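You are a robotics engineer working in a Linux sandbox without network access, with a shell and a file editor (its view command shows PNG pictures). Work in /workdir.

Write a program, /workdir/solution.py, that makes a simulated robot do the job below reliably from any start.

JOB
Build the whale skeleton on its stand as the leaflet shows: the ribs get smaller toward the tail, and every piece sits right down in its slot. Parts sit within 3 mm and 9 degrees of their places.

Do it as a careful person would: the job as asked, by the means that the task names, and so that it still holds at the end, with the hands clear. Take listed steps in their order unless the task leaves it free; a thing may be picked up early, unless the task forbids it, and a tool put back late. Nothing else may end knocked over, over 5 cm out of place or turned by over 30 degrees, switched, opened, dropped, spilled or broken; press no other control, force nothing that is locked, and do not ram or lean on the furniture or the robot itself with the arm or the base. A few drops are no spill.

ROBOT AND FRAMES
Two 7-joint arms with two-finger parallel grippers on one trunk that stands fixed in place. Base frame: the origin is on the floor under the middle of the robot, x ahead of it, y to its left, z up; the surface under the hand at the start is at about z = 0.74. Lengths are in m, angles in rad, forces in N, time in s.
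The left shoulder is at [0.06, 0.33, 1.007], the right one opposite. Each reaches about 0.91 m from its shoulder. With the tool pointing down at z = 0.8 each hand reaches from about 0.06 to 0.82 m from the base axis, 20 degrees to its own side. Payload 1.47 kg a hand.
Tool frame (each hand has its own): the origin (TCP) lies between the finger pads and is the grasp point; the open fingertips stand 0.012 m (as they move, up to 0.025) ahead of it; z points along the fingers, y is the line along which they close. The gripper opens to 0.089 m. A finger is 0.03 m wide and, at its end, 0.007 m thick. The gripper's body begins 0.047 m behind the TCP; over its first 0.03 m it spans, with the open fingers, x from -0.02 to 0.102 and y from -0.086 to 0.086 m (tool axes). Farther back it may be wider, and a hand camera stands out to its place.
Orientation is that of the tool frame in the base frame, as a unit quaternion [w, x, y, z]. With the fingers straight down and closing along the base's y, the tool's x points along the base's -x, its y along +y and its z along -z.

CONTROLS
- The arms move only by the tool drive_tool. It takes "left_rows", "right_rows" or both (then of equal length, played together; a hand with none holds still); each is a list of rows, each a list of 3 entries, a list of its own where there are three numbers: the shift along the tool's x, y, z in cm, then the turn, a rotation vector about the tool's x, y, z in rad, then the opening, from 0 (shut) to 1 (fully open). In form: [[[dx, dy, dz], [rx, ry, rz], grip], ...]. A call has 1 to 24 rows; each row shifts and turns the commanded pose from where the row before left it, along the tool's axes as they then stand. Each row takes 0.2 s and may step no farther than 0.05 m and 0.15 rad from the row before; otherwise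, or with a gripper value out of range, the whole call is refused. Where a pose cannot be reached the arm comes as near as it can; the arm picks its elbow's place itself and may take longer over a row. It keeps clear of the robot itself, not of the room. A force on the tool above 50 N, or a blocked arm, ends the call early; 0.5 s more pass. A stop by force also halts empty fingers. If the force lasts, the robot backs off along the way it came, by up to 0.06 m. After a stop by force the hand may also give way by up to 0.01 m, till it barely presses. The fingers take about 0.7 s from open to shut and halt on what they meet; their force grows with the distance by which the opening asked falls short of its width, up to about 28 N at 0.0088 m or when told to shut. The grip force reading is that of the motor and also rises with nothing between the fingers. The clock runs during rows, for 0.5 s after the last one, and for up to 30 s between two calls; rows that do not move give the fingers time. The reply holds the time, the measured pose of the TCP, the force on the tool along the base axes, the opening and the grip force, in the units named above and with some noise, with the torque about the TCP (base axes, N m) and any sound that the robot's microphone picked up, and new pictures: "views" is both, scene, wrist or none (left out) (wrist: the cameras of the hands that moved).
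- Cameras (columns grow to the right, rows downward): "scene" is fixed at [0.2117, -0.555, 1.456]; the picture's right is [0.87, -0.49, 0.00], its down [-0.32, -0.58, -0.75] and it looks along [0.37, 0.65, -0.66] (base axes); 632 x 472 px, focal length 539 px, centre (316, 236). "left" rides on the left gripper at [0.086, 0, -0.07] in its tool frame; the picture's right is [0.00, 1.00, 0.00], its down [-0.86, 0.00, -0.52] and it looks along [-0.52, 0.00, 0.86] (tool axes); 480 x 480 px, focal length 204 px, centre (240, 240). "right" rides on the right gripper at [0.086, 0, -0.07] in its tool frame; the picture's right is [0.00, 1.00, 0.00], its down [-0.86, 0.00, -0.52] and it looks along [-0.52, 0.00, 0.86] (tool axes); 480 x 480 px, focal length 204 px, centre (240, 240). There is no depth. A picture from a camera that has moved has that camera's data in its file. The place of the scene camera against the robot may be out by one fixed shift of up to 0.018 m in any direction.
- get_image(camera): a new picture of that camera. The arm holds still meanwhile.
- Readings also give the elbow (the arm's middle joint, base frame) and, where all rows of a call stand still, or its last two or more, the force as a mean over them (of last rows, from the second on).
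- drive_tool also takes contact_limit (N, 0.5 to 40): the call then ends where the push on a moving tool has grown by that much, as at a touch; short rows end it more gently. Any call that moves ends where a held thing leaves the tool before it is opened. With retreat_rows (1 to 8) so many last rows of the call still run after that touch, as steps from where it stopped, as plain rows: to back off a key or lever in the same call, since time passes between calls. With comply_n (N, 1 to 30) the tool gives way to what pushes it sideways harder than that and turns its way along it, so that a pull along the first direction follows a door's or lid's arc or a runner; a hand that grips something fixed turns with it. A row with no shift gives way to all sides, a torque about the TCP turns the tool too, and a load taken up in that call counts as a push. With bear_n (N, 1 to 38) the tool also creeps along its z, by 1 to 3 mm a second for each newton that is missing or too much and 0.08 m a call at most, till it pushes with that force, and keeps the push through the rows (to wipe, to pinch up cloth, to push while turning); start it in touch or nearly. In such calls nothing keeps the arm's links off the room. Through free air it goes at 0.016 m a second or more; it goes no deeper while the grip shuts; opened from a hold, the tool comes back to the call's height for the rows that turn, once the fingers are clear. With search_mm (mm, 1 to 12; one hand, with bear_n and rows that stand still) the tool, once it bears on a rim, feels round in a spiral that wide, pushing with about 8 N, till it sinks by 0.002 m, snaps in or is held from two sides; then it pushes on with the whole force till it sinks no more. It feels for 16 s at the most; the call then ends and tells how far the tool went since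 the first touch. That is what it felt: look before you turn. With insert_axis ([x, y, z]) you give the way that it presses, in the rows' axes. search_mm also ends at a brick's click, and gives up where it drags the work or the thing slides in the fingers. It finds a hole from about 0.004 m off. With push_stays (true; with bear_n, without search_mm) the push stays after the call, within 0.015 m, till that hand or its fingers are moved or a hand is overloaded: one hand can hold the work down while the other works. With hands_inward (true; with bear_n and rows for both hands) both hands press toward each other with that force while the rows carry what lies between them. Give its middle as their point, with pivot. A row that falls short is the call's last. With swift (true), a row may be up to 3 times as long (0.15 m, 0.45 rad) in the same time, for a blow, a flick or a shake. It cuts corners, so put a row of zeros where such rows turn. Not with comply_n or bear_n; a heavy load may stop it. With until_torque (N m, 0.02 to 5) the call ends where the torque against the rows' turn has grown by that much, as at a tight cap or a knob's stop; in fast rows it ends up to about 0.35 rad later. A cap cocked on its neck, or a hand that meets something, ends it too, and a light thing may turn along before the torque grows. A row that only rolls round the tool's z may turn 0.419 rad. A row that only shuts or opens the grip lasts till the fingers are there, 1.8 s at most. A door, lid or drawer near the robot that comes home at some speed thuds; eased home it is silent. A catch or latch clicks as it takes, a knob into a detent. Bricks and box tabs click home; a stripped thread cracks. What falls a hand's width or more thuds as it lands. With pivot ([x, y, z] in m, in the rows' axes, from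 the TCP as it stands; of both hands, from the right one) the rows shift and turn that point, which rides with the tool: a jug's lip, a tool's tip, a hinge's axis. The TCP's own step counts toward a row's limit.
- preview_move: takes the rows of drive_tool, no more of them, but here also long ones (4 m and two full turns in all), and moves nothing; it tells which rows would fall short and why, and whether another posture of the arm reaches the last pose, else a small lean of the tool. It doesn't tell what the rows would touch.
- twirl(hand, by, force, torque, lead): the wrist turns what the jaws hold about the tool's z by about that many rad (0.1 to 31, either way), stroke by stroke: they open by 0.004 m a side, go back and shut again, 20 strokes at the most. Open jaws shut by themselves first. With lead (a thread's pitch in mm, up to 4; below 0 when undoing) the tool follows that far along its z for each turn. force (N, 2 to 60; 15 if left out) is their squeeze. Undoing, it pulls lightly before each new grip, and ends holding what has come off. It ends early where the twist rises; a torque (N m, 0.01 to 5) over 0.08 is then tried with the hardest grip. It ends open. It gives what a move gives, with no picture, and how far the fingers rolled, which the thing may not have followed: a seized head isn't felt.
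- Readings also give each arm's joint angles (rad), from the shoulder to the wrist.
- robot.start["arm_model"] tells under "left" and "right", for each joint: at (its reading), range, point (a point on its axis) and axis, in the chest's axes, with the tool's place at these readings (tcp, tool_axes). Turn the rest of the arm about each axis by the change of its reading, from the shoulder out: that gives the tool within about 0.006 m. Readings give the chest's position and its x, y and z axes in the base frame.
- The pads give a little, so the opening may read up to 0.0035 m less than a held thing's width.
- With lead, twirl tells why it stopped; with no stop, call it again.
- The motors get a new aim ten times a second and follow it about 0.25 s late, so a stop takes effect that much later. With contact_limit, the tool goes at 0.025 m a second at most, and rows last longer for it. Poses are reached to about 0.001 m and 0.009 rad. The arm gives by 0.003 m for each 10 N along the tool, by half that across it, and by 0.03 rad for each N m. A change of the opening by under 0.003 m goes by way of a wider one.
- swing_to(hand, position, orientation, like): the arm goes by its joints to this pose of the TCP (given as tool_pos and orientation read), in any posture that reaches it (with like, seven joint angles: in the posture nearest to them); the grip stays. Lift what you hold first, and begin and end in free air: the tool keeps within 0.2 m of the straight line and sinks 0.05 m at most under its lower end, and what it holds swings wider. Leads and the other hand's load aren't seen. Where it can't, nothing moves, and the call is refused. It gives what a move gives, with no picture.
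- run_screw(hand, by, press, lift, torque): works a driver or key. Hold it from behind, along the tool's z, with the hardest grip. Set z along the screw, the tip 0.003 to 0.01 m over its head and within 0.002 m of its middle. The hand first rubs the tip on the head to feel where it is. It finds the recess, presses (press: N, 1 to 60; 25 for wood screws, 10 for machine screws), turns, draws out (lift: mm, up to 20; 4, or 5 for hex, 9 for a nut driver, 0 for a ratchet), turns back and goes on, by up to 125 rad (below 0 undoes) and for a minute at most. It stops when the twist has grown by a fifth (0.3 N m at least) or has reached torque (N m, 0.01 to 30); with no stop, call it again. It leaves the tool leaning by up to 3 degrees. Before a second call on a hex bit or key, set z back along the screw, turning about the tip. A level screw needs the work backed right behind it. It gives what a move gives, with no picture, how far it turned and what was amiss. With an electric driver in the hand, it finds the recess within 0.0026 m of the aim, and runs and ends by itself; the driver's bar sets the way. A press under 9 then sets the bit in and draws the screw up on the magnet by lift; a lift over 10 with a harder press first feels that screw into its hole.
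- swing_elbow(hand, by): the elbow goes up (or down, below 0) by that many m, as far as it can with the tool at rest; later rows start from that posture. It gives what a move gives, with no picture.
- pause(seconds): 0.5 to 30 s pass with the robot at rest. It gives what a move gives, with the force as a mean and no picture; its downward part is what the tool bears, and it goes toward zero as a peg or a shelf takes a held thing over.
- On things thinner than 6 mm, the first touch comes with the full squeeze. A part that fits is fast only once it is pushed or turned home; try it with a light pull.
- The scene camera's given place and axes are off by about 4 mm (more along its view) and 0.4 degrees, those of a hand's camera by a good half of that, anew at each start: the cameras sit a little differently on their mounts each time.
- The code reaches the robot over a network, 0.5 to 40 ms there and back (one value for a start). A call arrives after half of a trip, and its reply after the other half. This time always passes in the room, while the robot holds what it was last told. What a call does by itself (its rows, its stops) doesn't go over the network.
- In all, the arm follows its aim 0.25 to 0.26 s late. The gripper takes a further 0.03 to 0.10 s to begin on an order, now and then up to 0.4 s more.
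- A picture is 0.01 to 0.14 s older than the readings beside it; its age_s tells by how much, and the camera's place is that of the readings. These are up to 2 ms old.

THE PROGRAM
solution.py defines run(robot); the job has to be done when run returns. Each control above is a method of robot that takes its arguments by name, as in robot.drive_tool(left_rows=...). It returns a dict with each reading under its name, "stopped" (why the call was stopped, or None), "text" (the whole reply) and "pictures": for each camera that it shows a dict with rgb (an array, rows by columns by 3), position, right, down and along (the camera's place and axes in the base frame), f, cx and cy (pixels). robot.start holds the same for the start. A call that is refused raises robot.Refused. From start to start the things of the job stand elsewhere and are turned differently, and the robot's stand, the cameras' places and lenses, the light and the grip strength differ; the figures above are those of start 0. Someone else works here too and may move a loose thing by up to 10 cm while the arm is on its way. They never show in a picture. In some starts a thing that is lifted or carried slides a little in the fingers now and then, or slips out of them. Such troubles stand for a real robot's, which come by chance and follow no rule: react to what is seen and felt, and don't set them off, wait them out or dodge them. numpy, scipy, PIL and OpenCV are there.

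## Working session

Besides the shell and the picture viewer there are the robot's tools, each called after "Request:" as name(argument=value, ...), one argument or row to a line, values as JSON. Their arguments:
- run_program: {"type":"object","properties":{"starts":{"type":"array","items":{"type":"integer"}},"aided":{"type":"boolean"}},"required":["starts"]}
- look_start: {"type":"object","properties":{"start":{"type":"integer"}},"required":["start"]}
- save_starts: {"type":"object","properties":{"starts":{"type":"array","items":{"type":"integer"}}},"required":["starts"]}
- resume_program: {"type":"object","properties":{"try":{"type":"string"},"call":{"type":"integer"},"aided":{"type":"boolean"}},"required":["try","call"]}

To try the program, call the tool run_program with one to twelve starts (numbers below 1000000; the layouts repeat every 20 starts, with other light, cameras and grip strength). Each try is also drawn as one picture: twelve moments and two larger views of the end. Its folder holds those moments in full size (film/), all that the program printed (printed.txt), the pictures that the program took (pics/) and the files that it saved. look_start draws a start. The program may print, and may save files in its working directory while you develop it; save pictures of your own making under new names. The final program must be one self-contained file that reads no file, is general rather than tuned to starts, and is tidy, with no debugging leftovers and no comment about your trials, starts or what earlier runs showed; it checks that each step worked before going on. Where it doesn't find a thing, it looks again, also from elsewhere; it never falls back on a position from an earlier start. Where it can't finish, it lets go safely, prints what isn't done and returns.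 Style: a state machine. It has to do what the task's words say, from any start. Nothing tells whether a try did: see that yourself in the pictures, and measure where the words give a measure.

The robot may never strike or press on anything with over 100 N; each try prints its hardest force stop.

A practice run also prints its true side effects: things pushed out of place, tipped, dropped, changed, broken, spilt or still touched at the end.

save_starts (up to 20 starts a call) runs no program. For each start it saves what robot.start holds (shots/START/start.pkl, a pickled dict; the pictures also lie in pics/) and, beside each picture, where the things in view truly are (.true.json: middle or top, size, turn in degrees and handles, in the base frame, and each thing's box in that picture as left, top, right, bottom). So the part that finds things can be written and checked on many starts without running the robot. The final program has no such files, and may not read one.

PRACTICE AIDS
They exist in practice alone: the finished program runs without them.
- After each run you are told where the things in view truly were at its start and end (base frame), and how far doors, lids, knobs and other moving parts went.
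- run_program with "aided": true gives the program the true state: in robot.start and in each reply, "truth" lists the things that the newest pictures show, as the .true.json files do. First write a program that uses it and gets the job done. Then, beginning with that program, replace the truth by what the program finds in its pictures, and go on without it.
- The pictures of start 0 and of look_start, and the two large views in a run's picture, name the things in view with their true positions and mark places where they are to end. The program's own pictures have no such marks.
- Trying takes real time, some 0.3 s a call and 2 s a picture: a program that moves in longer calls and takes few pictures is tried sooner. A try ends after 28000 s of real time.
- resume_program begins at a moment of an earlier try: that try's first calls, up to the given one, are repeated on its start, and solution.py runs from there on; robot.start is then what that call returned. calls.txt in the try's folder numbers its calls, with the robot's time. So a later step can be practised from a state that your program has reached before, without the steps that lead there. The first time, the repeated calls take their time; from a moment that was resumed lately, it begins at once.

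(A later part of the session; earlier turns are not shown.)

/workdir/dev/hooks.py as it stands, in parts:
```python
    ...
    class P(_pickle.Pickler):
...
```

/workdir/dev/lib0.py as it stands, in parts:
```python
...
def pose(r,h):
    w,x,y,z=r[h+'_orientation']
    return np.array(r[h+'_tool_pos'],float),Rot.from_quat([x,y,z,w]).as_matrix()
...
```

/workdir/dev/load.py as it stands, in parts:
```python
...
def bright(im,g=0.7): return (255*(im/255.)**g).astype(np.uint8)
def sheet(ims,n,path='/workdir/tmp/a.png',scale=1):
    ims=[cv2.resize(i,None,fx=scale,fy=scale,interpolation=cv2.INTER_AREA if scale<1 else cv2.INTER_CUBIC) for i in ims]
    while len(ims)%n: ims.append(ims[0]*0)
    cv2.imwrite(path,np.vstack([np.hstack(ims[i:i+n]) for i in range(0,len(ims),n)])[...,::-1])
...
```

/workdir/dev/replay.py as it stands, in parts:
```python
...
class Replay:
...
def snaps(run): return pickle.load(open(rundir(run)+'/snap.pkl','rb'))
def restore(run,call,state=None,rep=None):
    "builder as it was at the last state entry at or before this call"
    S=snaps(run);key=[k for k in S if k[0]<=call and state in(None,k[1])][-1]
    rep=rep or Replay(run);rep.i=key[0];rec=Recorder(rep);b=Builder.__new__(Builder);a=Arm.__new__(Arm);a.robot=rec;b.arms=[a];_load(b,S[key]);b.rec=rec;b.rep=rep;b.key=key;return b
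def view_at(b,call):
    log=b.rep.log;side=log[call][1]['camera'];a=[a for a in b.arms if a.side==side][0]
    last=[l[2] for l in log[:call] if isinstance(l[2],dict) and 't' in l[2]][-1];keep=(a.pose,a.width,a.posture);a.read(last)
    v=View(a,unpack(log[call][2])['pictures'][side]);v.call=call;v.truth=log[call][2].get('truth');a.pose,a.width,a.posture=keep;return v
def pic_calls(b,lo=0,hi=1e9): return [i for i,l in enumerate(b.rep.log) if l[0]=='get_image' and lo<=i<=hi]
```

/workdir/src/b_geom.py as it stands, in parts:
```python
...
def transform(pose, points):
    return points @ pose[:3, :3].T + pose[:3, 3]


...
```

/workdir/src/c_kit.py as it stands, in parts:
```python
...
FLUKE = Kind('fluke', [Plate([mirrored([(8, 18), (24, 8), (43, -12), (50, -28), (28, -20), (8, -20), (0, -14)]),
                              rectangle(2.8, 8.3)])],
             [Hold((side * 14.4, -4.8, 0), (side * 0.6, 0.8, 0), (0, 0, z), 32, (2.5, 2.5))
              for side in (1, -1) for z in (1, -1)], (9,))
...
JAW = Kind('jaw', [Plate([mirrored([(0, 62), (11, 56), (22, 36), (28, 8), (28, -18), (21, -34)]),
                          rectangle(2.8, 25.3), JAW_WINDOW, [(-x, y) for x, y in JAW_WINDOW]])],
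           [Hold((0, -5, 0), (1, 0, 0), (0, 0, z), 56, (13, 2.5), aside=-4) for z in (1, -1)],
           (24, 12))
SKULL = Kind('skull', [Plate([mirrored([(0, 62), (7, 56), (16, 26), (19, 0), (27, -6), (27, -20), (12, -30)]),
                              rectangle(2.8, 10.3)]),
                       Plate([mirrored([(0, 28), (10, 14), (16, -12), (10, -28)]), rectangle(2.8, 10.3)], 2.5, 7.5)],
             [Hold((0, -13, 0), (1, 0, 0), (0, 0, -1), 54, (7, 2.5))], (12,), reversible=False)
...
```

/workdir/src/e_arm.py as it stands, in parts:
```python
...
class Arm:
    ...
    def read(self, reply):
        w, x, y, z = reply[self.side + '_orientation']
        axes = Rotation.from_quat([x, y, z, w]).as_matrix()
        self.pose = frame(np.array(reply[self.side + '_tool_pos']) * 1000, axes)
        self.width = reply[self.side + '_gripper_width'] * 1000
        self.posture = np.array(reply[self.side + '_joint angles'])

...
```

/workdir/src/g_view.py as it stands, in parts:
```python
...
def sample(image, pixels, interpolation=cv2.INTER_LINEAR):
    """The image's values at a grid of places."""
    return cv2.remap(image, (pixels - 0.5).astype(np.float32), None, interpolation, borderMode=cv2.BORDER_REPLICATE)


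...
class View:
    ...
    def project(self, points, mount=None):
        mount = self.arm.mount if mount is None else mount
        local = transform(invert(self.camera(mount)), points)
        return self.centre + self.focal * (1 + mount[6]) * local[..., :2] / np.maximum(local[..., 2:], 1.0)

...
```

```bash
cd /workdir && cat src/k_machine.py src/z_run.py
```

```text
# ---------------------------------------------------------------- the state machine

TOUCH = 4.0  # N
POISE = 2.5  # over a ledge, where a piece is lined up


class Builder:
    """Each state is a method that returns the name of the next state, or raises a Setback that names it."""

    SETBACKS_A_STEP = 20

    def __init__(self, robot):
        self.arms = [Arm(robot, side) for side in ('left', 'right')]
        self.arm = self.arms[0]  # the one at work; the other is at home
        self.steps = leaflet_steps()
        self.setbacks = collections.Counter()
        self.scene = self.step = self.grasp = None
        self.overviews = []
        self.places = []         # where to look next for a missing piece
        self.stand_known = True
        self.misses = 0          # how often the piece in the hand has not gone in
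        self.presses = 0         # how often in a row the spine has been pressed

    def run(self, state='overview'):
        while state != 'end':
            try:
                state = getattr(self, state)()
            except Setback as setback:
                print(f'{self.step.name if self.step else "start"}, {state}: {setback}')
                self.setbacks[self.step] += 1
                state = setback.state if self.setbacks[self.step] <= self.SETBACKS_A_STEP else 'give_up'

    # ---- helpers

    def go(self, goal):
        if not travel(self.scene.space(), self.arm, goal):
            raise Blocked('there is no free way')

    def send_home(self, arm):
        if max(apart(arm.pose, arm.home)) < 20:
            return
        if not (travel(self.scene.space(), arm, arm.home) if self.scene else arm.swing(arm.home)):
            self.arm = arm
            raise Blocked('there is no way home')

    def use(self, arm):
        self.send_home(self.arms[1 - self.arms.index(arm)])
        self.arm = arm

    def look_round(self, target, bearings, radius, height):
        """Views of a point from a circle over it; bearing 0 is on the robot's side."""
        if not self.arm.grasp:
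            self.use(min(self.arms, key=lambda arm: np.linalg.norm((arm.chain.shoulder - target)[:2]) - 70 * (arm is self.arm)))
        eyes = [target + transform(turn('z', bearing), np.array([-radius, 0, height])) for bearing in bearings]
        return [view for eye in eyes for view in look_from(self.scene.space(), self.arm, eye, target)]

    def held(self):
        return Piece(self.grasp.piece.kind, self.arm.pose @ invert(self.grasp.tool))

    def see_held(self, view, slack):
        """Finds how the piece sits in the fingers, and tells whether the view shows it.

        It may slide between the pads and, unless it hangs from them, swivel; slack widens the small rest of its leeway.
        """
        def fit_within(shifts, turns):
            pads = view.tool @ shift(z=fingertip(self.grasp.width) - 6)
            return Fit([view], [self.held()], Leeway(pads, shifts, turns), self.scene.things())

        swivel = 3 if self.grasp.piece.kind in (SPINE, *FLAT_KINDS) else 0.15 * slack
        fit = fit_within((0.2 * slack, 0.15, 2.5), (0.1 * slack, swivel, 0.1 * slack))
        if fit.score < 0.3:
            wide = fit_within((2, 0.7, 4), (3, 8, 3))
            fit = wide if wide.score > max(0.35, fit.score + 0.2) else fit
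        if fit.score > 0.25:
            self.grasp.tool = invert(fit.pose) @ view.tool
        return fit.score > 0.1

    def forget(self, piece, reason):
        self.scene.pieces.remove(piece)
        self.places = [np.append(piece.middle[:2], self.scene.mat.pose[2, 3])]
        raise Setback('seek', reason)

    def let_go(self, pose, step=None):
        """Opens the fingers a little and rises clear; the piece is taken to be at the pose."""
        arm, piece = self.arm, self.grasp.piece
        arm.grasp = None
        piece.pose, piece.step = pose, step
        self.scene.pieces.insert(0, piece)
        arm.set_opening(self.grasp.width + EASE)
        arm.follow([raised(arm.aim, 50)], 5)

    def seat(self):
        """Where the held piece is to sit, turned the way that it is held."""
        seats = [self.scene.base.pose @ self.step.seat @ twin for twin in self.step.kind.twins]
        return min(seats, key=lambda seat: apart(seat, self.grasp.goal)[1])

    def height(self):
        """How far the held piece is over its goal."""
        return self.arm.pose[2, 3] - self.grasp.put[2, 3]

    def thread(self, ledges, end, pass_ledge):
        """Lowers the held piece past the ledges, to a height over its goal, and tells whether it got there."""
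        for ledge, low in zip(ledges, [ledge + POISE for ledge in ledges[1:]] + [end]):
            self.arm.settle(raised(self.grasp.put, ledge + POISE), self.grasp.origin, contact_limit=TOUCH)
            if not pass_ledge(ledge, low):
                self.arm.follow([raised(self.arm.aim, ledges[0] + ABOVE - self.height())], 3)
                return False
        return True

    def pass_by_touch(self, ledge, low):
        """Over firm ground, a piece that catches is felt."""
        return not self.arm.steer(raised(self.grasp.put, low), self.grasp.origin, contact_limit=TOUCH) or self.height() < ledge - 5

    def pass_by_feel(self, ledge, low):
        """A tab with little play is slid over its slot till it sinks; its tip lags a little behind the hand."""
        arm, grasp = self.arm, self.grasp
        if self.pass_by_touch(ledge, low):
            return True
        rim, across = self.height(), grasp.goal[:3, 2]
        for way in (1, 1, -1, -1, -1, -1, -1, 1, 1):
            arm.slide(1.5 * way * across)
            if self.height() < rim - 0.8:
                aside = (self.held().pose - grasp.goal)[:3, 3] @ across - 0.6 * way
                grasp.goal = frame(aside * across) @ grasp.goal
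                arm.follow([raised(grasp.put, self.height())], 1)
                return not arm.follow([raised(grasp.put, low)], 2, contact_limit=TOUCH) or self.height() < ledge - 5
        return False

    def sinks_to(self, height, tolerance):
        """Beyond the legs, a piece that catches tips the whale: it goes down just a little, and the camera tells."""
        touched = self.arm.steer(raised(self.grasp.put, height), self.grasp.origin, contact_limit=TOUCH)
        return not touched and self.scene.tilt([self.arm.look()], self.step.overhang, [self.held()]) < tolerance

    def pass_by_sight(self, ledge, low):
        return self.sinks_to(ledge - 4, 1.1)

    def pass_by_tapping(self, ledge, low):
        """A slot with little play is tried on its post again and again. Once an upper post guides it, only its heading can be off."""
        arm, grasp, goal = self.arm, self.grasp, self.grasp.goal
        for change in (0, 1, -1, 0, 2, -2, 0, 0):
            if self.sinks_to(ledge - 3, 0.6) and self.sinks_to(ledge - 6, 0.9):
                return True
            arm.follow([raised(grasp.put, ledge + POISE)], 2)
            if ledge < grasp.piece.kind.depth:
                grasp.goal = goal @ turn('z', 0.4 * change)
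            else:
                self.take_aim(arm.look())
                grasp.goal = grasp.goal @ shift(x=0.3 * change)
            arm.settle(raised(grasp.put, ledge + POISE), grasp.origin, contact_limit=TOUCH)
        return False

    def take_aim(self, view):
        """Puts the held piece's goal where the view shows its seat."""
        scene, grasp = self.scene, self.grasp
        if not (scene.follow_stand([view], grasp.goal[:3, 3], 0.7, [self.held()]) and scene.is_level([view], 2, [self.held()])):
            self.misses += 1
            raise Setback('find_stand' if self.misses < 6 else 'put_back', 'the stand is not as it was')
        grasp.goal = self.seat()
        if self.step.on_spine:
            fit = scene.fit([view], scene.whale(), grasp.goal[:3, 3], (0.5, 0.3, 0.05), (0, 0, 0.25), [self.held()])
            grasp.goal = fit.motion @ grasp.goal

    def left_to_do(self):
        done = [piece.step for piece in self.scene.pieces] if self.scene else []
        return [step for step in self.steps if step not in done]

    # ---- finding the kit

    def overview(self):
        """Finds the mat and the base from high up; each time it comes here, it looks from other places."""
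        x, y = np.array([400, 120]) + bool(self.overviews) * RANDOM.uniform((-100, -150), (120, 300))
        for arm in self.arms:
            self.use(arm)
            if arm.swing(pointing_down((x, arm.sign * y, 1120), arm.sign * 90)):
                self.overviews.append(arm.look())
                if arm.mat_tone is None:
                    arm.mat_tone = find_mat_tone(self.overviews[-1])
        mat = all(arm.mat_tone is not None for arm in self.arms) and find_mat(self.overviews, TABLE_HEIGHT)
        base = mat and find_base(self.overviews, mat)
        if not base:
            raise Setback('overview', 'the mat and the base are not in sight')
        self.scene = Scene(mat, base)
        return 'survey'

    def survey(self):
        """Looks the mat over with both hands, learns how their cameras sit, and finds the pieces."""
        scene, views = self.scene, []
        width, length = scene.mat.half_size
        for arm in self.arms[::-1]:
            self.use(arm)
            for x, y, z, pitch in ((0, -90, 215, 0), (70, 0, 215, 0), (-10, 0, 235, 25), (0, 90, 215, 0), (-30, 190, 200, -25)):
                views += look_from(scene.space(), arm, scene.on_base(x, arm.sign * y, z), scene.on_base(0, 0, 0), (pitch,))
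            for x, y in ((-0.9, 0.26), (-0.9, 0.76), (0.9, 0.76), (0.9, 0.26)):
                y *= arm.sign * length
                views += look_from(scene.space(), arm, scene.on_mat(x * width, y, 250), scene.on_mat(0, y, 0))
        if calibrate(views, self.arms, scene.base) < 0.6:
            raise Setback('overview', 'the views do not agree on the base')
        scene.mat = find_mat(views + self.overviews, scene.base.pose[2, 3] - BASE_HEIGHT) or scene.mat
        scene.take_stock(views, [step.kind for step in self.steps])
        self.overviews = []
        return 'choose'

    def seek(self):
        """Looks for the missing pieces at the next place: first where one was last, then all over the mat."""
        scene = self.scene
        self.places = self.places or [scene.on_mat(0, y * scene.mat.half_size[1], 0) for y in (0, 0.6, -0.6)]
        centre, phase = self.places.pop(0), RANDOM.uniform(-25, 25)
        views = self.look_round(centre, phase + np.arange(-120, 240, 60), 135, 255)
        missing = (collections.Counter(step.kind for step in self.steps)
                   - collections.Counter(piece.kind for piece in scene.pieces))
        for kind in sorted(missing, key=lambda kind: -kind.radius):
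            piece = scene.search(views, centre, kind)
            if piece:
                scene.pieces.insert(0, piece)
                close = self.look_round(piece.middle, phase + np.array([-90, 0, 90, 180]), 80, 160)
                fit = fit_loose(close + views, piece, (1.5, 1.5, 1.5), np.full(3, 120 / kind.radius), scene.things())
                if fit.score > 0.45:
                    piece.pose = fit.pose
                    self.places = []
                    return 'choose'
                scene.pieces.remove(piece)
        raise Setback('choose', 'no missing piece is here')

    def find_stand(self):
        """Measures anew where the stand is and whether the spine lies level on it."""
        scene, held = self.scene, [self.held()] if self.arm.grasp else []
        self.stand_known = False
        middle = scene.on_base(0, 0, 40)
        views = self.look_round(middle, (-35, 35), 150, 200)
        if not (scene.follow_stand(views, middle, 2.5, held)
                or scene.fit(views, [scene.base], middle, (0.5, 0.5, 0.05), (0, 0, 0.2), held).score > 0.45):
            views += self.look_round(middle, RANDOM.uniform(-20, 20) + np.array([100, 180, 260]), 130, 240)
            base = find_base(views, scene.mat)
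            if not base:
                raise Setback('find_stand', 'the base is not in sight')
            turned = base.pose[:3, 1] @ scene.base.pose[:3, 1] < 0
            base.pose[2, 3] = scene.base.pose[2, 3]
            scene.move_stand(base.pose @ turn('z', 180 * turned) @ invert(scene.base.pose))
            scene.follow_stand(views, base.middle, 2.5, held)
        self.check_level(views, 1.2)
        self.stand_known = True
        return 'carry' if held else 'choose'

    def check_level(self, views, tolerance):
        if not self.scene.is_level(views, tolerance):
            raise Setback('put_back' if self.arm.grasp else 'press_spine' if self.presses < 4 else 'give_up', 'the spine is not level')
        self.presses = 0

    # ---- setting one piece

    def choose(self):
        """Picks the leaflet's next step, a piece for it, an arm and a grasp."""
        if not self.stand_known:
            return 'find_stand'
        self.step = step = next(iter(self.left_to_do()), None)
        if not step:
            return 'inspect'
        pieces = [piece for piece in self.scene.pieces if piece.kind is step.kind and not piece.step]
        if not pieces:
            return 'seek'
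        goals = [self.scene.base.pose @ step.seat @ twin for twin in step.kind.twins]
        for piece in pieces:
            space = self.scene.space(piece)
            grasps = list_grasps(space, piece, goals)
            for grasp in grasps:
                camera_inward = -step.overhang * grasp.put[:3, 0] @ self.scene.base.pose[:3, 1]
                grasp.cost += RANDOM.exponential(0.1 * self.setbacks[step]) - (0.8 if step.kind in FLAT_KINDS else 0.1) * camera_inward
            self.grasp = choose_grasp(space, self.arms, grasps)
            if self.grasp:
                self.misses = 0
                return 'approach'
        raise Setback('give_up', 'no grasp brings the piece to its place')

    def approach(self):
        """Brings the hand over the piece and looks whether it is still there."""
        grasp, piece = self.grasp, self.grasp.piece
        self.use(grasp.arm)
        self.arm.opening = grasp.opening
        hover, views = grasp.take @ shift(z=-HOVER), []
        face = piece.pose[:3, 2] * np.sign(piece.pose[:3, 2] @ (self.arm.chain.shoulder - piece.middle))
        if abs(unit(transform(hover, CAMERA[:3, 3]) - piece.middle) @ face) < 0.25:
            if any(travel(self.scene.space(), self.arm, frame(side * face + 25 * UP) @ hover) for side in (70, -70)):
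                views.append(self.arm.look())
        self.go(hover)
        views.append(self.arm.look())
        fit = Fit(views, [piece], Leeway(frame(piece.middle), (0.8, 0.8, 0.3), (0.5, 0.5, 0.8)), self.scene.things())
        if fit.score < 0.35:
            self.forget(piece, 'the piece is not where it was')
        piece.pose = fit.pose
        return 'grip'

    def grip(self):
        arm, grasp = self.arm, self.grasp
        take = grasp.take
        if not arm.follow([take @ shift(z=5 - HOVER), take @ shift(z=-4)], 5, contact_limit=TOUCH):
            arm.steer(take, contact_limit=TOUCH)
        if offset(take, arm.pose)[2] > -2:
            arm.set_opening(0)
            if abs(arm.width - grasp.width) < 3:
                # The fingers centre the piece and turn it square; the rest of the hand's error stays in the grasp.
                grasp.tool = nudged(grasp.tool, offset(take, arm.pose) * [1, 0, 1, 0, 1, 0])
                self.scene.pieces.remove(grasp.piece)
                arm.grasp = grasp
                return 'lift'
            arm.set_opening(grasp.opening)
        arm.follow([take @ shift(z=-HOVER)], 6)
        self.forget(grasp.piece, 'the fingers did not get the piece')

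    def lift(self):
        lifted = self.grasp.lifted(self.scene.space())
        self.arm.follow([raised(self.arm.aim, 30) if lifted is None else lifted], 5)
        if not self.see_held(self.arm.look(), 3):
            raise Setback('put_back', 'the piece is not in the fingers as it should be')
        return 'carry'

    def carry(self):
        self.grasp.goal = self.seat()
        self.go(raised(self.grasp.put, self.step.kind.depth + ABOVE))
        return 'align'

    def align(self):
        """Measures the piece in the fingers and its seat in one picture."""
        view = self.arm.look()
        if not self.see_held(view, 3 if self.misses else 1):
            raise Setback('put_back', 'the piece is not in the fingers as it should be')
        self.take_aim(view)
        if self.step.kind is LEG:
            self.grasp.goal = self.grasp.goal @ shift(x=(0, 0, 2, -2)[self.misses % 4])
        return 'insert'

    def insert(self):
        """Lowers the piece into its seat and lets it go. What rests on the spine falls the last bit, so as not to tip it."""
        grasp, step = self.grasp, self.step
        end = DROP if step.on_spine else -3
        if step.overhang:
            way = self.pass_by_tapping if step.kind in FLAT_KINDS else self.pass_by_sight
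        else:
            way = self.pass_by_feel if step.kind is LEG else self.pass_by_touch
        if not self.thread(step.kind.ledges, end, way):
            self.misses += 1
            self.stand_known = self.misses < 6
            raise Setback('align' if self.stand_known else 'put_back', 'the piece does not go in')
        if step.overhang:
            self.arm.steer(raised(grasp.put, end), grasp.origin, contact_limit=TOUCH)
        self.let_go(self.scene.base.pose @ step.seat, step)
        return 'verify'

    def verify(self):
        """Looks, from just over it, whether the piece sits in its seat."""
        piece, view = self.grasp.piece, self.arm.look()
        self.scene.follow_stand([view], piece.middle, 2.0 if piece.kind is LEG else 0.5)
        self.stand_known = self.step.on_spine
        fit = self.scene.fit_seated([view], piece)
        return 'choose' if fit.score > 0.25 and fit.deviation[2] < 3.5 else 'examine'

    def examine(self):
        """Looks at a doubtful piece from several sides."""
        piece = self.grasp.piece
        views = self.look_round(piece.pose[:3, 3] + 20 * UP, (-60, 0, 60), 120, 150)
        self.scene.follow_stand(views, piece.middle, 1.5)
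        self.judge(views, piece)
        return 'choose'

    def judge(self, views, piece):
        """Raises a Setback unless the views show the piece in its seat."""
        fit = max((self.scene.fit_seated(views, piece, slack) for slack in (1, 4)), key=lambda fit: fit.score)
        if fit.score < 0.25:
            self.forget(piece, f'the {piece.step.name} is not in its seat')
        distance, degrees = apart(piece.pose, fit.pose)
        if distance > 2.5 or degrees > 7:
            name, piece.pose, piece.step = piece.step.name, fit.pose, None
            self.scene.pieces.sort(key=lambda other: other is not piece)
            raise Setback('choose', f'the {name} is {distance:.0f} mm and {degrees:.0f} degrees off')

    # ---- troubles

    def dropped(self):
        """The piece has left the fingers: it may have fallen into its seat, or else it has to be found."""
        arm, grasp = self.arm, self.grasp
        if apart(arm.pose, grasp.put)[0] < grasp.piece.kind.depth + ABOVE + 5:
            self.let_go(self.scene.base.pose @ self.step.seat, self.step)
            return 'examine'
        arm.grasp = None
        self.places = [np.append(arm.pose[:2, 3], self.scene.mat.pose[2, 3])]
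        arm.set_opening(grasp.width + EASE)
        arm.follow([raised(arm.aim, 30)], 8)
        return 'seek'

    def blocked(self):
        """The arm did not get where it was sent: it frees itself and lifts its elbow, and the way is planned anew."""
        arm = self.arm
        if self.scene and not self.scene.space().fits(arm.aim, hand_boxes(arm.width), MARGIN, arm.grasp and arm.grasp.held()):
            with contextlib.suppress(Blocked):
                arm.follow([raised(arm.aim, 25)], 5, contact_limit=10)
        arm.raise_elbow()
        if not self.scene or self.scene.unseen:
            return 'survey' if self.scene else 'overview'
        self.misses += 1
        if arm.grasp:
            return 'carry' if self.misses < 4 else 'put_back'
        return 'choose'

    def put_back(self):
        """Sets the piece down where it was taken."""
        grasp = self.grasp
        grasp.goal = grasp.piece.pose
        self.go(raised(grasp.put, RAIL_HEIGHT + ABOVE))
        self.see_held(self.arm.look(), 3)
        for aside in (0, 0.5, -0.5, 1, -1, 1.5, -1.5):
            grasp.goal = grasp.piece.pose @ shift(z=aside)
            if self.thread([RAIL_HEIGHT], -3, self.pass_by_touch):
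                break
        else:
            self.arm.follow([raised(grasp.put, -3)], 2, contact_limit=TOUCH)
        self.let_go(grasp.goal)
        return 'choose'

    def press_spine(self):
        """The spine may have left a leg, sideways or lengthwise. By each leg it is pinched to the middle, then pressed and drawn."""
        scene, arm = self.scene, self.arm
        points = np.vstack([piece.surface for piece in scene.whale()])
        self.presses += 1
        self.stand_known = False
        for end in (-1, 1):
            top = scene.on_base(0, end * 45, 0)
            top[2] = points[np.linalg.norm((points - top)[:, :2], axis=1) < 12, 2].max()
            poses = [frame(top, scene.base.pose[:3, :3]) @ pointing_down(fingertip(0) * UP, way * end) for way in (90, -90)]
            arm.opening = 36
            touching = next((pose for pose in poses if travel(scene.space(), arm, raised(pose, 30))), None)
            if touching is None:
                raise Blocked('there is no free way')
            arm.settle(raised(touching, -8), (0, 0, 0), contact_limit=TOUCH)
            for opening in (24, 16, 0, 20):
                arm.set_opening(opening)
            arm.follow([raised(touching, 25)], 5)
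            arm.set_opening(0)
            arm.follow([raised(touching, -3)], 2, contact_limit=3)
            arm.slide(end * 6 * scene.base.pose[:3, 1])
            arm.follow([raised(arm.aim, 5), raised(touching, 40)], 5)
        return 'choose'

    # ---- the end

    def inspect(self):
        """Looks the whole whale over from both sides."""
        scene, views = self.scene, []
        for along, bearings in ((-110, (-20, 70, 160)), (0, (0, 180)), (110, (20, -70, -160))):
            views += self.look_round(scene.on_base(0, along, 100), bearings, 115, 150)
        scene.follow_stand(views, scene.on_base(0, 0, 40), 1.0)
        self.check_level(views, 0.8)
        for piece in [piece for piece in scene.pieces if piece.step.on_spine]:
            self.judge(views, piece)
        for arm in self.arms:
            self.send_home(arm)
        print('The whale is built.')
        return 'end'

    def give_up(self):
        """Sets down what is held, clears the hands away and tells what is left."""
        def lower_and_open():
            self.arm.follow([raised(self.arm.aim, self.scene.mat.pose[2, 3] - self.arm.aim[2, 3])], 4, contact_limit=2)
            self.let_go(self.held().pose)

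        for action in (self.put_back, lower_and_open):
            if self.arm.grasp:
                with contextlib.suppress(Setback):
                    action()
        for arm in self.arms:
            with contextlib.suppress(Setback):
                self.send_home(arm)
        print('Not done:', ', '.join(step.name for step in self.left_to_do()) or 'the last check of the whale')
        return 'end'


def run(robot):
    Builder(robot).run()
```

```bash
cd /workdir && cat dev/recorder.py dev/hooks.py dev/mkresume.py dev/replay.py dev/load.py; ls dev tmp runs | head -150
```

```text
import pickle as _pickle, time as _time
class Recorder:
    """dev only: logs calls and replies"""
    def __init__(s,robot):
        s._r=robot;s.start=robot.start;s.Refused=robot.Refused;s.log=[('start',{},s._pack(robot.start),0)];s.t0=_time.time();s.notes=[];s.truth=robot.start.get('truth')
    def _pack(s,r):
        r=dict(r)
        if r.get('pictures'): r['pictures']={k:dict(p,rgb=cv2.imencode('.png',p['rgb'])[1]) for k,p in r['pictures'].items()}
        return r
    def note(s,*a): s.notes.append((len(s.log),)+a)
    def __getattr__(s,name):
        def call(**kw):
            try: r=getattr(s._r,name)(**kw)
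            except s.Refused as e:
                s.log.append((name,kw,str(e),_time.time()-s.t0));raise
            s.log.append((name,kw,s._pack(r),_time.time()-s.t0))
            if 'truth' in r and r.get('pictures'): s.truth=r['truth']
            return r
        return call
    def save(s): _pickle.dump((s.log,s.notes),open('log.pkl','wb'))

import sys as _sys, io as _io, traceback as _tb, base64 as _b64
np.set_printoptions(suppress=True,precision=2,linewidth=220)
_G=globals()
def _dump(b):
    names={id(v):k for k,v in _G.items() if isinstance(v,(Kind,type)) and (isinstance(v,Kind) or v.__module__==Kind.__module__)}
    class P(_pickle.Pickler):
        def persistent_id(s,o): return 'robot' if o is b.arms[0].robot else names.get(id(o))
    f=_io.BytesIO();d={k:v for k,v in b.__dict__.items() if not callable(v)};d['overviews']=[];P(f).dump(d);return f.getvalue()
def _load(b,data):
    rob=b.arms[0].robot
    class U(_pickle.Unpickler):
        def persistent_load(s,k): return rob if k=='robot' else _G[k]
    b.__dict__.update(U(_io.BytesIO(data)).load())
TR=[];SNAP={}
def tr(*a): TR.append(' '.join(str(x) for x in a))
def instrument(b,rec):
    def now():
        for l in rec.log[::-1]:
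            if isinstance(l[2],dict) and 't' in l[2]: return l[2]['t']
    def wrap(name):
        f=getattr(b,name)
        def g():
            n=len(rec.log)-1;tr(f'[{n} {now():.0f}s] {name}',(b.step.name if b.step and name in('approach','relay') else ''));rec.note('state',name)
            if name not in('overview','survey'): SNAP[n,name]=_dump(b)
            if name=='approach':
                q=b.grasp;tr(f"      {q.arm.side} cost {q.cost:.2f} lean {lean(q.take):.0f} {lean(q.put):.0f} yaw {lean_and_yaw(q.take)[1]:.0f} {lean_and_yaw(q.put)[1]:.0f} w {q.width} open {q.opening} tool {q.tool[:3,3]} at {q.piece.middle}")
            try: return f()
            except Setback as s: tr('   !! SETBACK',s,'->',s.state,'tcp',b.arm.pose[:3,3],'q',np.round(np.degrees(b.arm.posture)));raise
        setattr(b,name,g)
    for name in STATES:
        if hasattr(b,name): wrap(name)
    init=getattr(Fit,'_orig',Fit.__init__);Fit._orig=init
    def fit(s,views,pieces,*a,**k):
        init(s,views,pieces,*a,**k);fr=_sys._getframe(1)
        if fr.f_code.co_name in('fit','<genexpr>','fit_loose','fit_within'): fr=fr.f_back
        tr(f"      fit {fr.f_code.co_name:12} {pieces[0].kind.name[:10]:10} v{len(views)} s{s.score:5.2f} n{s.count:<4} {s.deviation[:3]} {np.degrees(s.deviation[3:])}"+(f" at {s.pose[:3,3]}" if fr.f_code.co_name=='find_piece' else ''))
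    Fit.__init__=fit
    look=getattr(Arm,'_orig',Arm.look);Arm._orig=look
    def lk(a):
        v=look(a);v.call=len(rec.log)-1;s=f"    pic {v.call} {a.side[0]} {a.pose[:3,3]} err {(a.pose-a.aim)[:3,3]} w{a.width:.1f}"
        T=rec.truth or []
        if a.grasp:
            mid=b.held().middle
            for t in sorted([t for t in T if a.grasp.piece.kind.name in t['name']],key=lambda t:np.linalg.norm(np.array(t['centre'])*1000-mid))[:1]:
                z=b.held().surface[:,2];bb=b.held().surface;s+=f" | held true-model {np.array(t['centre'])*1000-(bb.min(0)+bb.max(0))/2} tilt {t['tilt']}"
        s+=''.join(f" | spine {t['centre']} tilt {t['tilt']}" for t in T if 'spine' in t['name'] and t['tilt'] and t['centre'][2]>.8)
        tr(s);return v
    Arm.look=lk
    def wrap_pass(name):
        pl=getattr(b,name)
        def pass_ledge(*a):
            q=b.grasp;nom=b.scene.base.pose@b.step.seat;before=(b.held().pose-nom)[:3,3];r=pl(*a)
            tr(f"    [{len(rec.log)-1}] ledge {a[0]} {'ok' if r else 'MISS'} held-seat {before} -> {(b.held().pose-nom)[:3,3]} goal-seat {(q.goal-nom)[:2,3]}");return r
        setattr(b,name,pass_ledge)
    wrap_pass('pass_by_touch');wrap_pass('pass_by_tapping');wrap_pass('pass_by_feel');wrap_pass('pass_by_sight')
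STATES='overview survey seek find_stand choose approach grip lift carry align insert verify examine dropped blocked put_back press_spine inspect give_up relay set_aside'.split()
RESUME=None
def dev_setup(b,rec): b.SETBACKS_A_STEP=7
def run(robot):
    rec=Recorder(robot)
    try:
        if RESUME:
            b=Builder.__new__(Builder);a=Arm.__new__(Arm);a.robot=rec;b.arms=[a];_load(b,_b64.b64decode(RESUME[1]))
        else: b=Builder(rec)
        instrument(b,rec);dev_setup(b,rec)
        b.run(RESUME[0] if RESUME else 'overview')
    except Exception: print(_tb.format_exc());tr(_tb.format_exc())
    finally:
        rec.save();open('trace.txt','w').write('\n'.join(TR)+'\n');_pickle.dump(SNAP,open('snap.pkl','wb'));print('calls',len(rec.log),'real',round(rec.log[-1][3]))
# mkresume.py RUN CALL [STATE [extra files]] : builds solution.py that resumes from that snapshot
exec(open('/workdir/dev/replay.py').read())
import subprocess
run,call=sys.argv[1],int(sys.argv[2]);state=sys.argv[3] if len(sys.argv)>3 and sys.argv[3]!='-' else None
class Ledge: pass
b=restore(run,call,state)
if b.scene:
    for p in b.scene.things():
        p.pose=frame(p.pose[:3,3],Rotation.from_matrix(p.pose[:3,:3]).as_matrix())
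    for p in b.scene.stand()[1:]: p.pose=b.scene.base.pose@p.step.seat
new={s.name:s for s in leaflet_steps()}
b.steps=list(new.values());b.step=b.step and new[b.step.name];b.setbacks=collections.Counter()
for p in b.scene.pieces: p.step=p.step and new[p.step.name]
fresh=Builder(b.rep)
for k,v in fresh.__dict__.items(): b.__dict__.setdefault(k,v)
for p in b.scene.racks: p.kind.ledges=()
key=b.key;del b.rec,b.rep,b.key
open('/workdir/tmp/resume.py','w').write(f"RESUME=({key[1]!r},{_b64.b64encode(_dump(b))!r})\n")
subprocess.run(['/workdir/build.sh','dev','tmp/resume.py',*sys.argv[4:]]);print('resume at',key)
# offline replay of a logged run (same code => same decisions)
exec(open('/workdir/dev/load.py').read())
exec(open('/workdir/dev/recorder.py').read());exec(open('/workdir/dev/hooks.py').read())
class Refused(Exception): pass
class EndOfLog(Exception): pass
class Replay:
    Refused=Refused
    def __init__(s,run,at=0):
        s.log,s.notes=getlog(run);s.start=unpack(s.log[0][2]);s.i=at
    def __getattr__(s,name):
        def call(**kw):
            s.i+=1
            if s.i>=len(s.log) or s.log[s.i][0]!=name: raise EndOfLog(f'{s.i} {name}')
            r=s.log[s.i][2]
            if isinstance(r,str): raise Refused(r)
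            return unpack(r)
        return call
def rundir(run): return glob.glob(f'/workdir/runs/{run}*')[0]
def snaps(run): return pickle.load(open(rundir(run)+'/snap.pkl','rb'))
def restore(run,call,state=None,rep=None):
    "builder as it was at the last state entry at or before this call"
    S=snaps(run);key=[k for k in S if k[0]<=call and state in(None,k[1])][-1]
    rep=rep or Replay(run);rep.i=key[0];rec=Recorder(rep);b=Builder.__new__(Builder);a=Arm.__new__(Arm);a.robot=rec;b.arms=[a];_load(b,S[key]);b.rec=rec;b.rep=rep;b.key=key;return b
def view_at(b,call):
    log=b.rep.log;side=log[call][1]['camera'];a=[a for a in b.arms if a.side==side][0]
    last=[l[2] for l in log[:call] if isinstance(l[2],dict) and 't' in l[2]][-1];keep=(a.pose,a.width,a.posture);a.read(last)
    v=View(a,unpack(log[call][2])['pictures'][side]);v.call=call;v.truth=log[call][2].get('truth');a.pose,a.width,a.posture=keep;return v
def pic_calls(b,lo=0,hi=1e9): return [i for i,l in enumerate(b.rep.log) if l[0]=='get_image' and lo<=i<=hi]
import glob,pickle,time,sys,os
for _f in sorted(glob.glob('/workdir/src/[a-y]_*.py')): exec(compile(open(_f).read(),_f,'exec'))
exec(open('/workdir/dev/layout.py').read())
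np.set_printoptions(suppress=True,precision=2,linewidth=200)
def unpack(r):
    if isinstance(r,dict) and r.get('pictures'):
        r=dict(r);r['pictures']={k:dict(p,rgb=cv2.imdecode(p['rgb'],1)) for k,p in r['pictures'].items()}
    return r
def getlog(run): return pickle.load(open(glob.glob(f'/workdir/runs/{run}*')[0]+'/log.pkl','rb'))
def rpose(r,h):
    w,x,y,z=r[h+'_orientation'];return frame(np.array(r[h+'_tool_pos'])*1000,Rotation.from_quat([x,y,z,w]).as_matrix())
def pics(run):
    "list of dicts: tag, side, picture, last reply, piece note, truth"
    log,notes=getlog(run);out=[];piece=None
    for n in notes:
        if n[1]=='piece': piece=n[2:]
        if n[1]=='pic':
            i=n[0]-1;last=[l[2] for l in log[:i] if isinstance(l[2],dict) and 't' in l[2]][-1]
            out.append(dict(i=i,tag=n[2],side=n[3],raw=log[i][2],last=last,piece=piece,truth=log[i][2].get('truth')))
    return out,log[0][2],notes
def rgb_of(p): return cv2.imdecode(p['raw']['pictures'][p['side']]['rgb'],1)
def bright(im,g=0.7): return (255*(im/255.)**g).astype(np.uint8)
def sheet(ims,n,path='/workdir/tmp/a.png',scale=1):
    ims=[cv2.resize(i,None,fx=scale,fy=scale,interpolation=cv2.INTER_AREA if scale<1 else cv2.INTER_CUBIC) for i in ims]
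    while len(ims)%n: ims.append(ims[0]*0)
    cv2.imwrite(path,np.vstack([np.hstack(ims[i:i+n]) for i in range(0,len(ims),n)])[...,::-1])
class FakeArm:
    def __init__(s,side): s.side=side;s.mount=np.zeros(7)
class Data:
    def __init__(s,run):
        s.P,s.start,s.notes=pics(run);s.arms={h:FakeArm(h) for h in ('left','right')};s.cache={}
        s.M=[n[2] for n in s.notes if n[1]=='M'][0]
        s.mat,s.half,s.base,s.pieces=known_layout(s.M)
    def idx(s,*tags): return [k for k,p in enumerate(s.P) if p['tag'] in tags]
    def view(s,k):
        if k not in s.cache:
            p=s.P[k];a=s.arms[p['side']];a.pose=rpose(p['last'],a.side);a.width=p['last'][a.side+'_gripper_width']*1000
            s.cache[k]=View(a,dict(p['raw']['pictures'][a.side],rgb=rgb_of(p)))
        return s.cache[k]
def overlay(v,pieces,z=2,others=(),crop=None,g=0.6):
    im=cv2.resize(bright(v.rgb,g),None,fx=z,fy=z,interpolation=cv2.INTER_CUBIC);allp=[]
    for p in pieces:
        A,B,n1,n2=p.kind.edges;eye=transform(invert(p.pose),v.camera()[:3,3])
        f1=((eye-A)*n1).sum(1)>0;f2=((eye-A)*n2).sum(1)>0
        for a,b,s1,s2,m1,m2 in zip(A,B,f1,f2,n1,n2):
            if not(s1!=s2 or (s1 and m1@m2<0.6)): continue
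            X=transform(p.pose,np.linspace(a,b,int(np.linalg.norm(b-a)*1.0)+2));X=X[v.sees(X,list(pieces)+list(others))]
            uv=(v.project(X)*z).astype(int);im[uv[:,1],uv[:,0]]=(255,0,0) if s1!=s2 else (0,120,255);allp.append(uv)
    if crop:
        u=np.vstack(allp) if allp and sum(map(len,allp)) else np.array([[240*z,240*z]]);c=np.clip((u.min(0)+u.max(0))//2,crop//2,480*z-crop//2);im=im[c[1]-crop//2:c[1]+crop//2,c[0]-crop//2:c[0]+crop//2]
    return im
def prep(D):
    for side,a in D.arms.items():
        v=[D.view(k) for k in D.idx('overview') if D.P[k]['side']==side][0];t=tones(v.rgb)[:380].reshape(-1,3);a.mat_tone=np.median(t[(t[:,0]<-0.15)&(t[:,2]>3.5)],axis=0)
    base=Piece(BASE,D.base@shift(1.5,-1,1.5)@turn('z',0.7));V=[D.view(k) for k in D.idx('cal','survey')]
    q=calibrate(V,list(D.arms.values()),base);D.fitbase=base;return q
def dev6(a,b):
    s=offset(frame(a[:3,3],a[:3,:3]),b);return np.r_[b[:3,3]-a[:3,3],np.degrees(a[:3,:3]@s[3:])]
def state_at(D,k):
    "pieces as the blind run believed them at picture k: (others incl. base and rails, current piece at its rack, note)"
    i=D.P[k]['i'];ps=[Piece(p.kind,p.pose) for p in D.pieces];cur=None;note=None;R=[rails_of(p) for p in ps if p.kind not in FLAT_KINDS]
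    for n in D.notes:
        if n[0]>i+1: break
        if n[1]=='piece' and n[0]<=i:
            if cur is not None and cur in ps: cur.pose=note[5];cur.step=note[2]
            cur=min(ps,key=lambda p:np.abs(p.pose-n[3]).sum());note=n
        if n[1]=='lost' and cur in ps: ps.remove(cur)
    return [p for p in ps if p is not cur]+[D.fitbase]+R,cur,note
dev:
blind.py
exp1.py
exp2.py
hooks.py
kin0.py
layout.py
lib0.py
load.py
mkresume.py
mock.py
recorder.py
replay.py
stats.py
t_err.py
t_plan.py

runs:
002_start1
003_start6
004_start6
005_start4
006_start4
007_start4
008_start4
009_start4
010_start4
011_start4
012_start4
013_start3
013_start7
014_start0
014_start1
014_start2
014_start5
014_start6
014_start8
015_start10
015_start3
015_start7
015_start9
016_start9
017_start9
018_start10
019_start10
020_start10
021_start10
022_start10
023_start10
024_start10
025_start20
025_start21
025_start22
025_start23
025_start24
025_start25
025_start26
025_start27
025_start28
025_start29
026_start21
027_start21
028_start30
028_start31
028_start32
028_start33
028_start34
028_start35
028_start36
028_start37
028_start38
028_start39

tmp:
a.png
a1.py
a2.py
a3.py
a4.py
a5.py
a6.py
a7.py
a8.py
a9.py
b.png
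b1.pkl
b1.py
c.png
ed1.py
ed2.py
errs.pkl
exp_fix.py
exp_flat.py
exp_jaw.py
exp_leg.py
fit0.py
g1.py
g2.py
good_024.py
k.py
k1.py
m1.txt
mem.py
o1.txt
o2.txt
resume.py
s1.png
s2.png
sc0.png
sc12.png
sc18.png
sc6.png
src_014
src_bak1
surv.py
surv.txt
t1.py
t2.py
t3.py
t4.py
t5.py
t6.py
u.py
v1.py
v10.py
v11.py
v2.py
v3.py
v4.py
v5.py
v6.py
v7.py
v8.py
v9.py
w1.py
w2.py
w2a.txt
w2b.txt
w3.py
w4.py
x1.py
x10.py
x2.py
x3.py
x4.py
x5.py
x6.py
x7.py
x8.py
x9.py
```

```bash
cd /workdir && cat tmp/t6.py tmp/t5.py tmp/surv.py dev/stats.py dev/mock.py dev/layout.py; grep -n "SETBACK" runs/0{25,28}_*/trace.txt | grep -i "left the" 
```

```text
exec(open('/workdir/dev/replay.py').read())
run='028_start37';rep=Replay(run);S=snaps(run);b0=restore(run,min(S)[0],None,rep);b=restore(run,578,'choose',rep);sc=b0.scene
print('mat',(invert(sc.base.pose)@sc.mat.pose)[:3,3],sc.mat.half_size)
for p in sc.pieces: print(p.kind.name,(invert(sc.base.pose)@p.pose)[:3,3],(invert(sc.base.pose)@p.pose)[:3,1])
def rect(views,z,x0,x1,y0,y1,k):
    X,Y=np.mgrid[x1:x0:-1/k,y1:y0:-1/k];P=transform(sc.base.pose,np.dstack([X,Y,0*X+z]));acc=[]
    for v in views:
        px=v.project(P);ok=sample(np.float32(v.uncovered()),px)>.99;d=np.linalg.norm((P-v.eye)[...,:2],axis=2)
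        acc.append((np.where(ok,d,1e9),sample(v.rgb,px)))
    best=np.argmin([a[0] for a in acc],0);im=np.take_along_axis(np.array([a[1] for a in acc]),best[None,...,None],0)[0]
    im=np.ascontiguousarray(bright(im,.6))
    for x in range(int(np.ceil(x0/50))*50,x1,50): cv2.putText(im,str(x),(0,int((x1-x)*k)),0,.4,(255,0,0));cv2.line(im,(30,int((x1-x)*k)),(45,int((x1-x)*k)),(255,0,0))
    for y in range(int(np.ceil(y0/50))*50,y1,50): cv2.putText(im,str(y),(int((y1-y)*k),12),0,.4,(255,0,0));cv2.line(im,(int((y1-y)*k),12),(int((y1-y)*k),25),(255,0,0))
    return im
V=[view_at(b0,c) for c in pic_calls(b0,5,min(S)[0])]
a=rect(V,-12,-220,260,-450,450,1.6)
b3=restore('028_start33',570,None);sc=b3.scene
c=rect([view_at(b3,c) for c in pic_calls(b3,555,600)][:4],-12,-110,190,-400,-100,2.4)
c=np.hstack([c,np.zeros((c.shape[0],a.shape[1]-c.shape[1],3),np.uint8)])
cv2.imwrite('tmp/a.png',np.vstack([a,c])[...,::-1])
exec(open('/workdir/dev/replay.py').read())
ims=[]
for run,call,pics_ in (('028_start37',578,(566,570)),('028_start38',None,None)):
    rep=Replay(run);S=snaps(run)
    if call: L=[(call,pics_)]
    else:
        ks=list(S);L=[(ks[i+1][0],None) for i,k in enumerate(ks) if k[1]=='seek']
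    for call,pc in L:
        b=restore(run,call,'choose',rep);p=b.scene.pieces[0];pc=pc or pic_calls(b,0,call)[-4:-2]
        print(run,call,p.kind.name,'in base frame\n',invert(b.scene.base.pose)@p.pose)
        ims+=[overlay(view_at(b,c),[p],z=2,crop=500) for c in pc]
sheet([ims[i] for i in (0,2,4,1,3,5)],3)
exec(open('/workdir/dev/replay.py').read())
for run in sys.argv[1:]:
    rep=Replay(run);S=snaps(run);key=min(S);b=restore(run,key[0]);t=time.time()
    first=[n[0] for n in rep.notes if n[1]=='state' and n[2]=='survey'][-1]
    views=[view_at(b,c) for c in pic_calls(b,first,key[0])]
    sc=b.scene;old=sc.pieces;sc.pieces=[];sc.racks=[];sc.unseen=120.;TR.clear();instrument(b,b.rec)
    sc.take_stock(views,[s.kind for s in leaflet_steps()])
    print(run,len(views),'found',len(sc.pieces),'%.0fs'%(time.time()-t),[ (p.kind.name,p.pose[2,2].round(2),p.pose[:3,3].round(1)) for p in sc.pieces if p.kind in FLAT_KINDS])
    print('\n'.join(l[:120] for l in TR if 'skull' in l),flush=True)
import sys,re,glob,collections,numpy as np
np.set_printoptions(suppress=True,precision=2,linewidth=200)
runs=sum([sorted(glob.glob(f'/workdir/runs/{a}*')) for a in sys.argv[1:]],[])
sc=collections.defaultdict(list);taps=collections.defaultdict(list)
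for r in runs:
    step='';n=0;out=[]
    for l in open(r+'/trace.txt'):
        m=re.match(r'\[(\d+) \d+s\] (\w+) ?(.*)',l)
        if m:
            call,state=m[1],m[2]
            if state=='approach': step=m[3]
            n=0
        m=re.match(r'\s+fit (\w+)\s+(.{10}) v(\d+) s\s*(-?[\d.]+) n(\d+)\s+\[(.*?)\] \[(.*?)\]',l)
        if m:
            d=np.array(m[6].split(),float);t=np.array(m[7].split(),float);s=float(m[4])
            if m[1]!='find_piece': sc[state,m[1]].append((s,r[-7:],call,step))
            if m[1]=='see_held' and (abs(d).max()>1.6 or abs(t).max()>1.6): out.append(f'{call} {state} {step[:12]} s{s} {d} {t}')
            if m[1]=='tilt': n+=1
        m=re.match(r'\s+\[\d+\] ledge (\d+) (\w+)',l)
        if m and step in('jaw','skull','fluke'): taps[step,m[1]].append(n);n=0
    print(r[-11:],*out,sep='\n   ')
for k,v in sc.items(): v.sort();print(k,len(v),'median',v[len(v)//2][0],'lowest',[x[:3] for x in v[:3]])
for k,v in taps.items(): print(k,v)
# kinematic dry run with mocked vision
exec(open('/workdir/dev/load.py').read())
class Refused(Exception): pass
class Mock:
    Refused=Refused
    def __init__(s,n):
        s.start=pickle.load(open(f'/workdir/shots/{n}/start.pkl','rb'));s.t=0;s.calls=0;s.pics=0;s.swings=0
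        s.pose={h:rpose(s.start,h) for h in ('left','right')};s.w={h:89. for h in s.pose};s.ch={h:Chain(s.start,h) for h in s.pose};s.near=1e9
    def reply(s,stopped=None):
        r={'stopped':stopped,'text':'','t':s.t};s.calls+=1
        s.near=min(s.near,np.linalg.norm((s.pose['left']-s.pose['right'])[:2,3]))
        for h,p in s.pose.items():
            x,y,z,w=Rotation.from_matrix(p[:3,:3]).as_quat();r[h+'_orientation']=[w,x,y,z];r[h+'_tool_pos']=p[:3,3]/1000;r[h+'_gripper_width']=s.w[h]/1000;r[h+'_joint angles']=s.ch[h].solve([p])[0][0]
        return r
    def drive_tool(s,left_rows=None,right_rows=None,**kw):
        h='left' if left_rows else 'right';rows=left_rows or right_rows;ps=[]
        assert len(rows)<=24
        for d,r,g in rows:
            assert np.linalg.norm(d)<=5 and np.linalg.norm(r)<=.15,(d,r)
            s.pose[h]=nudged(s.pose[h],np.r_[np.array(d)*10,r]);ps.append(s.pose[h]);s.t+=max(.2,np.linalg.norm(d)/2.5*('contact_limit' in kw))
        s.t+=.5;s.w[h]=g*89 if g>0 else s.b.grasp.width
        ok=s.ch[h].solve(ps)[1]
        if not ok.all(): print('   UNREACHED',h,ps[np.argmin(ok)][:3,3])
        return s.reply()
    def swing_to(s,hand,position,orientation,like):
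        w,x,y,z=orientation;s.pose[hand]=frame(np.array(position)*1000,Rotation.from_quat([x,y,z,w]).as_matrix());s.t+=3.5;s.swings+=1
        if not s.ch[hand].solve([s.pose[hand]])[1][0]: print('   UNREACHED swing',position)
        return s.reply()
    def swing_elbow(s,**k): return s.reply()
class FV:
    def __init__(s,a): s.arm=a;s.tool=a.pose;s.eye=(a.pose@CAMERA)[:3,3]
def _look(a): a.robot.pics+=1;return FV(a)
Arm.look=_look
class Fit:
    def __init__(s,views,pieces,leeway,others=(),tries=3): s.score=.8;s.count=200;s.motion=np.eye(4);s.pose=pieces[0].pose;s.deviation=np.zeros(6);s.views=views
def dry(n,verbose=True,builder=None):
    global find_mat_tone,find_mat,find_base,calibrate
    mat,half,base,P=known_layout(MS[n]);M=MS[n]
    find_mat_tone=lambda v:1;find_mat=lambda v,h:Mat(shift(M[0]+14,M[1]-40,h),np.array([162,382.]));find_base=lambda v,m:Piece(BASE,base)
    def calibrate(v,a,b): print('  survey views',[sum(x.arm is y for x in v) for y in a]);return 1
    def stock(s,v,k): s.pieces=P;s.racks=[rails_of(p) for p in P if p.kind not in FLAT_KINDS];s.unseen=0
    Scene.take_stock=stock
    r=Mock(n);b=Builder(r);r.b=b;t=time.time()
    ap=b.approach
    def approach():
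        g=b.grasp
        if verbose or lean(g.take)>1: print(f"  {b.step.name:30}{g.arm.side:6} cost {g.cost:5.2f} lean {lean(g.take):3.0f} {lean(g.put):3.0f} yaw {lean_and_yaw(g.take)[1]:5.0f} {lean_and_yaw(g.put)[1]:5.0f} open {g.opening} tool {g.tool[:3,3]} t {r.t:.0f}")
        return ap()
    b.approach=approach
    b.run();print('start',n,M,'sim',round(r.t),'calls',r.calls,'pics',r.pics,'swings',r.swings,'near',round(r.near),'cpu',round(time.time()-t));return b
if __name__=='__main__':
    for n in sys.argv[1:]: dry(int(n),len(sys.argv)<4)

MS={0:(500,150),1:(450,0),2:(500,0),3:(600,150),4:(550,50),5:(550,50),6:(400,100),7:(400,-50),8:(500,50),9:(500,0),10:(500,100),11:(450,0),12:(550,100),13:(450,100),14:(500,50),15:(500,100),16:(550,0),17:(450,100),18:(550,0),19:(450,-50)}
def known_layout(M):
    mx,my=M;P=[]
    def up(kind,x,y): P.append(Piece(kind,shift(mx+x,my+y,749-kind.surface[:,1].min())@ALONG))
    for k,L in ((LEG,[(90,120),(90,45)]),(SPINE,[(150,-40)]),(FLIPPERS,[(90,-130)]),(LARGE_RIB,[(-110,300),(-30,210),(50,300)]),(MEDIUM_RIB,[(-30,305),(50,205)]),(SMALL_RIB,[(-110,205),(130,260)]),(WIDE_BONE,[(-120,110),(-120,-40),(-120,-115)]),(NARROW_BONE,[(-120,35),(-120,-185)])):
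        for x,y in L: up(k,x,y)
    for k,x in ((FLUKE,-85),(SKULL,26.5),(JAW,125)): P.append(Piece(k,shift(mx+x,my-345,761.5)))
    return shift(mx,my-10,749),np.array([170,390.]),shift(mx-15,my-40,771),P
def known_rails(P):
    out=[]
    for p in P:
        if p.kind in FLAT_KINDS: continue
        x0,x1=p.kind.surface[:,0].min()-8,p.kind.surface[:,0].max()+8;y=p.kind.surface[:,1].min()+10
        out.append(transform(p.pose,np.array([(x,y,z) for x in np.arange(x0,x1,4) for z in (-9,-3.5,3.5,9)])))
    return np.vstack(out)
runs/025_start26/trace.txt:269:   !! SETBACK the piece left the fingers -> dropped tcp [508.2 326.1 996.2] q [ -1.  -5.   2. 118.   0.  67.   9.]
runs/028_start37/trace.txt:510:   !! SETBACK the piece left the fingers -> dropped tcp [ 413.3 -212.5  897.3] q [  16.  -13.    3.  143.    1.   50. -125.]
runs/028_start37/trace.txt:569:   !! SETBACK the piece left the fingers -> dropped tcp [512.2 -51.3 936.3] q [ 25.  13.   8. 106.  -2.  61. 122.]
runs/028_start38/trace.txt:92:   !! SETBACK the piece left the fingers -> dropped tcp [583.7  -0.7 892.2] q [26. 33.  8. 84. -4. 63. 76.]
runs/028_start38/trace.txt:442:   !! SETBACK the piece left the fingers -> dropped tcp [423.9 109.3 966.5] q [50. 19.  1. 92. -0. 68. 50.]
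```

```bash
cd /workdir && cp -r src tmp/src_028 && cat > tmp/t7.py <<'E'
exec(open('/workdir/dev/replay.py').read())
run='028_start33';rep=Replay(run);S=snaps(run);b0=restore(run,min(S)[0],None,rep);sc=b0.scene
ks=[k for k in S if k[1]=='carry'][-3:];print(ks)
ims=[]
for kind,k in zip((FLUKE,JAW,SKULL),ks):
    p=[p for p in sc.pieces if p.kind is kind][0];print(kind.name,p.pose[:3,3],p.pose[2,2],sc.mat.pose[2,3])
    b=restore(run,k[0],'carry',rep);row=[]
    for c in (k[0],ks[-1][0] if kind is not SKULL else pic_calls(b,k[0]+1)[0]):
        v=view_at(b,c);K=4
        Y,X=np.mgrid[70:-50:-1/K,-60:60:1/K];P=transform(p.pose,np.dstack([X,Y,0*X]));P[...,2]=sc.mat.pose[2,3]+10
        im=np.ascontiguousarray(bright(sample(v.rgb,v.project(P),cv2.INTER_CUBIC).clip(0,255),.6))
        for x in range(-50,60,10): cv2.putText(im,str(x),((x+60)*K-10,12),0,.35,(255,0,0));cv2.line(im,((x+60)*K,14),((x+60)*K,24),(255,0,0))
        for y in range(-40,70,10): cv2.putText(im,str(y),(0,(70-y)*K+4),0,.35,(255,0,0));cv2.line(im,(24,(70-y)*K),(34,(70-y)*K),(255,0,0))
        for l in kind.plates[0].loops: cv2.polylines(im,[np.int32((l*[1,-1]+[60,70])*K)],True,(255,255,0))
        row.append(im)
    ims.append(row)
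sheet([r[0] for r in ims]+[r[1] for r in ims],3)
E
python3 tmp/t7.py
```

```text
[(469, 'carry'), (506, 'carry'), (547, 'carry')]
fluke [ 364.9  -244.79  761.74] 0.9999315145121962 749.1055783469221
jaw [ 575.14 -244.98  761.34] 0.9999905512194535 749.1055783469221
skull [ 477.03 -244.96  761.4 ] 0.9999422440497701 749.1055783469221
```

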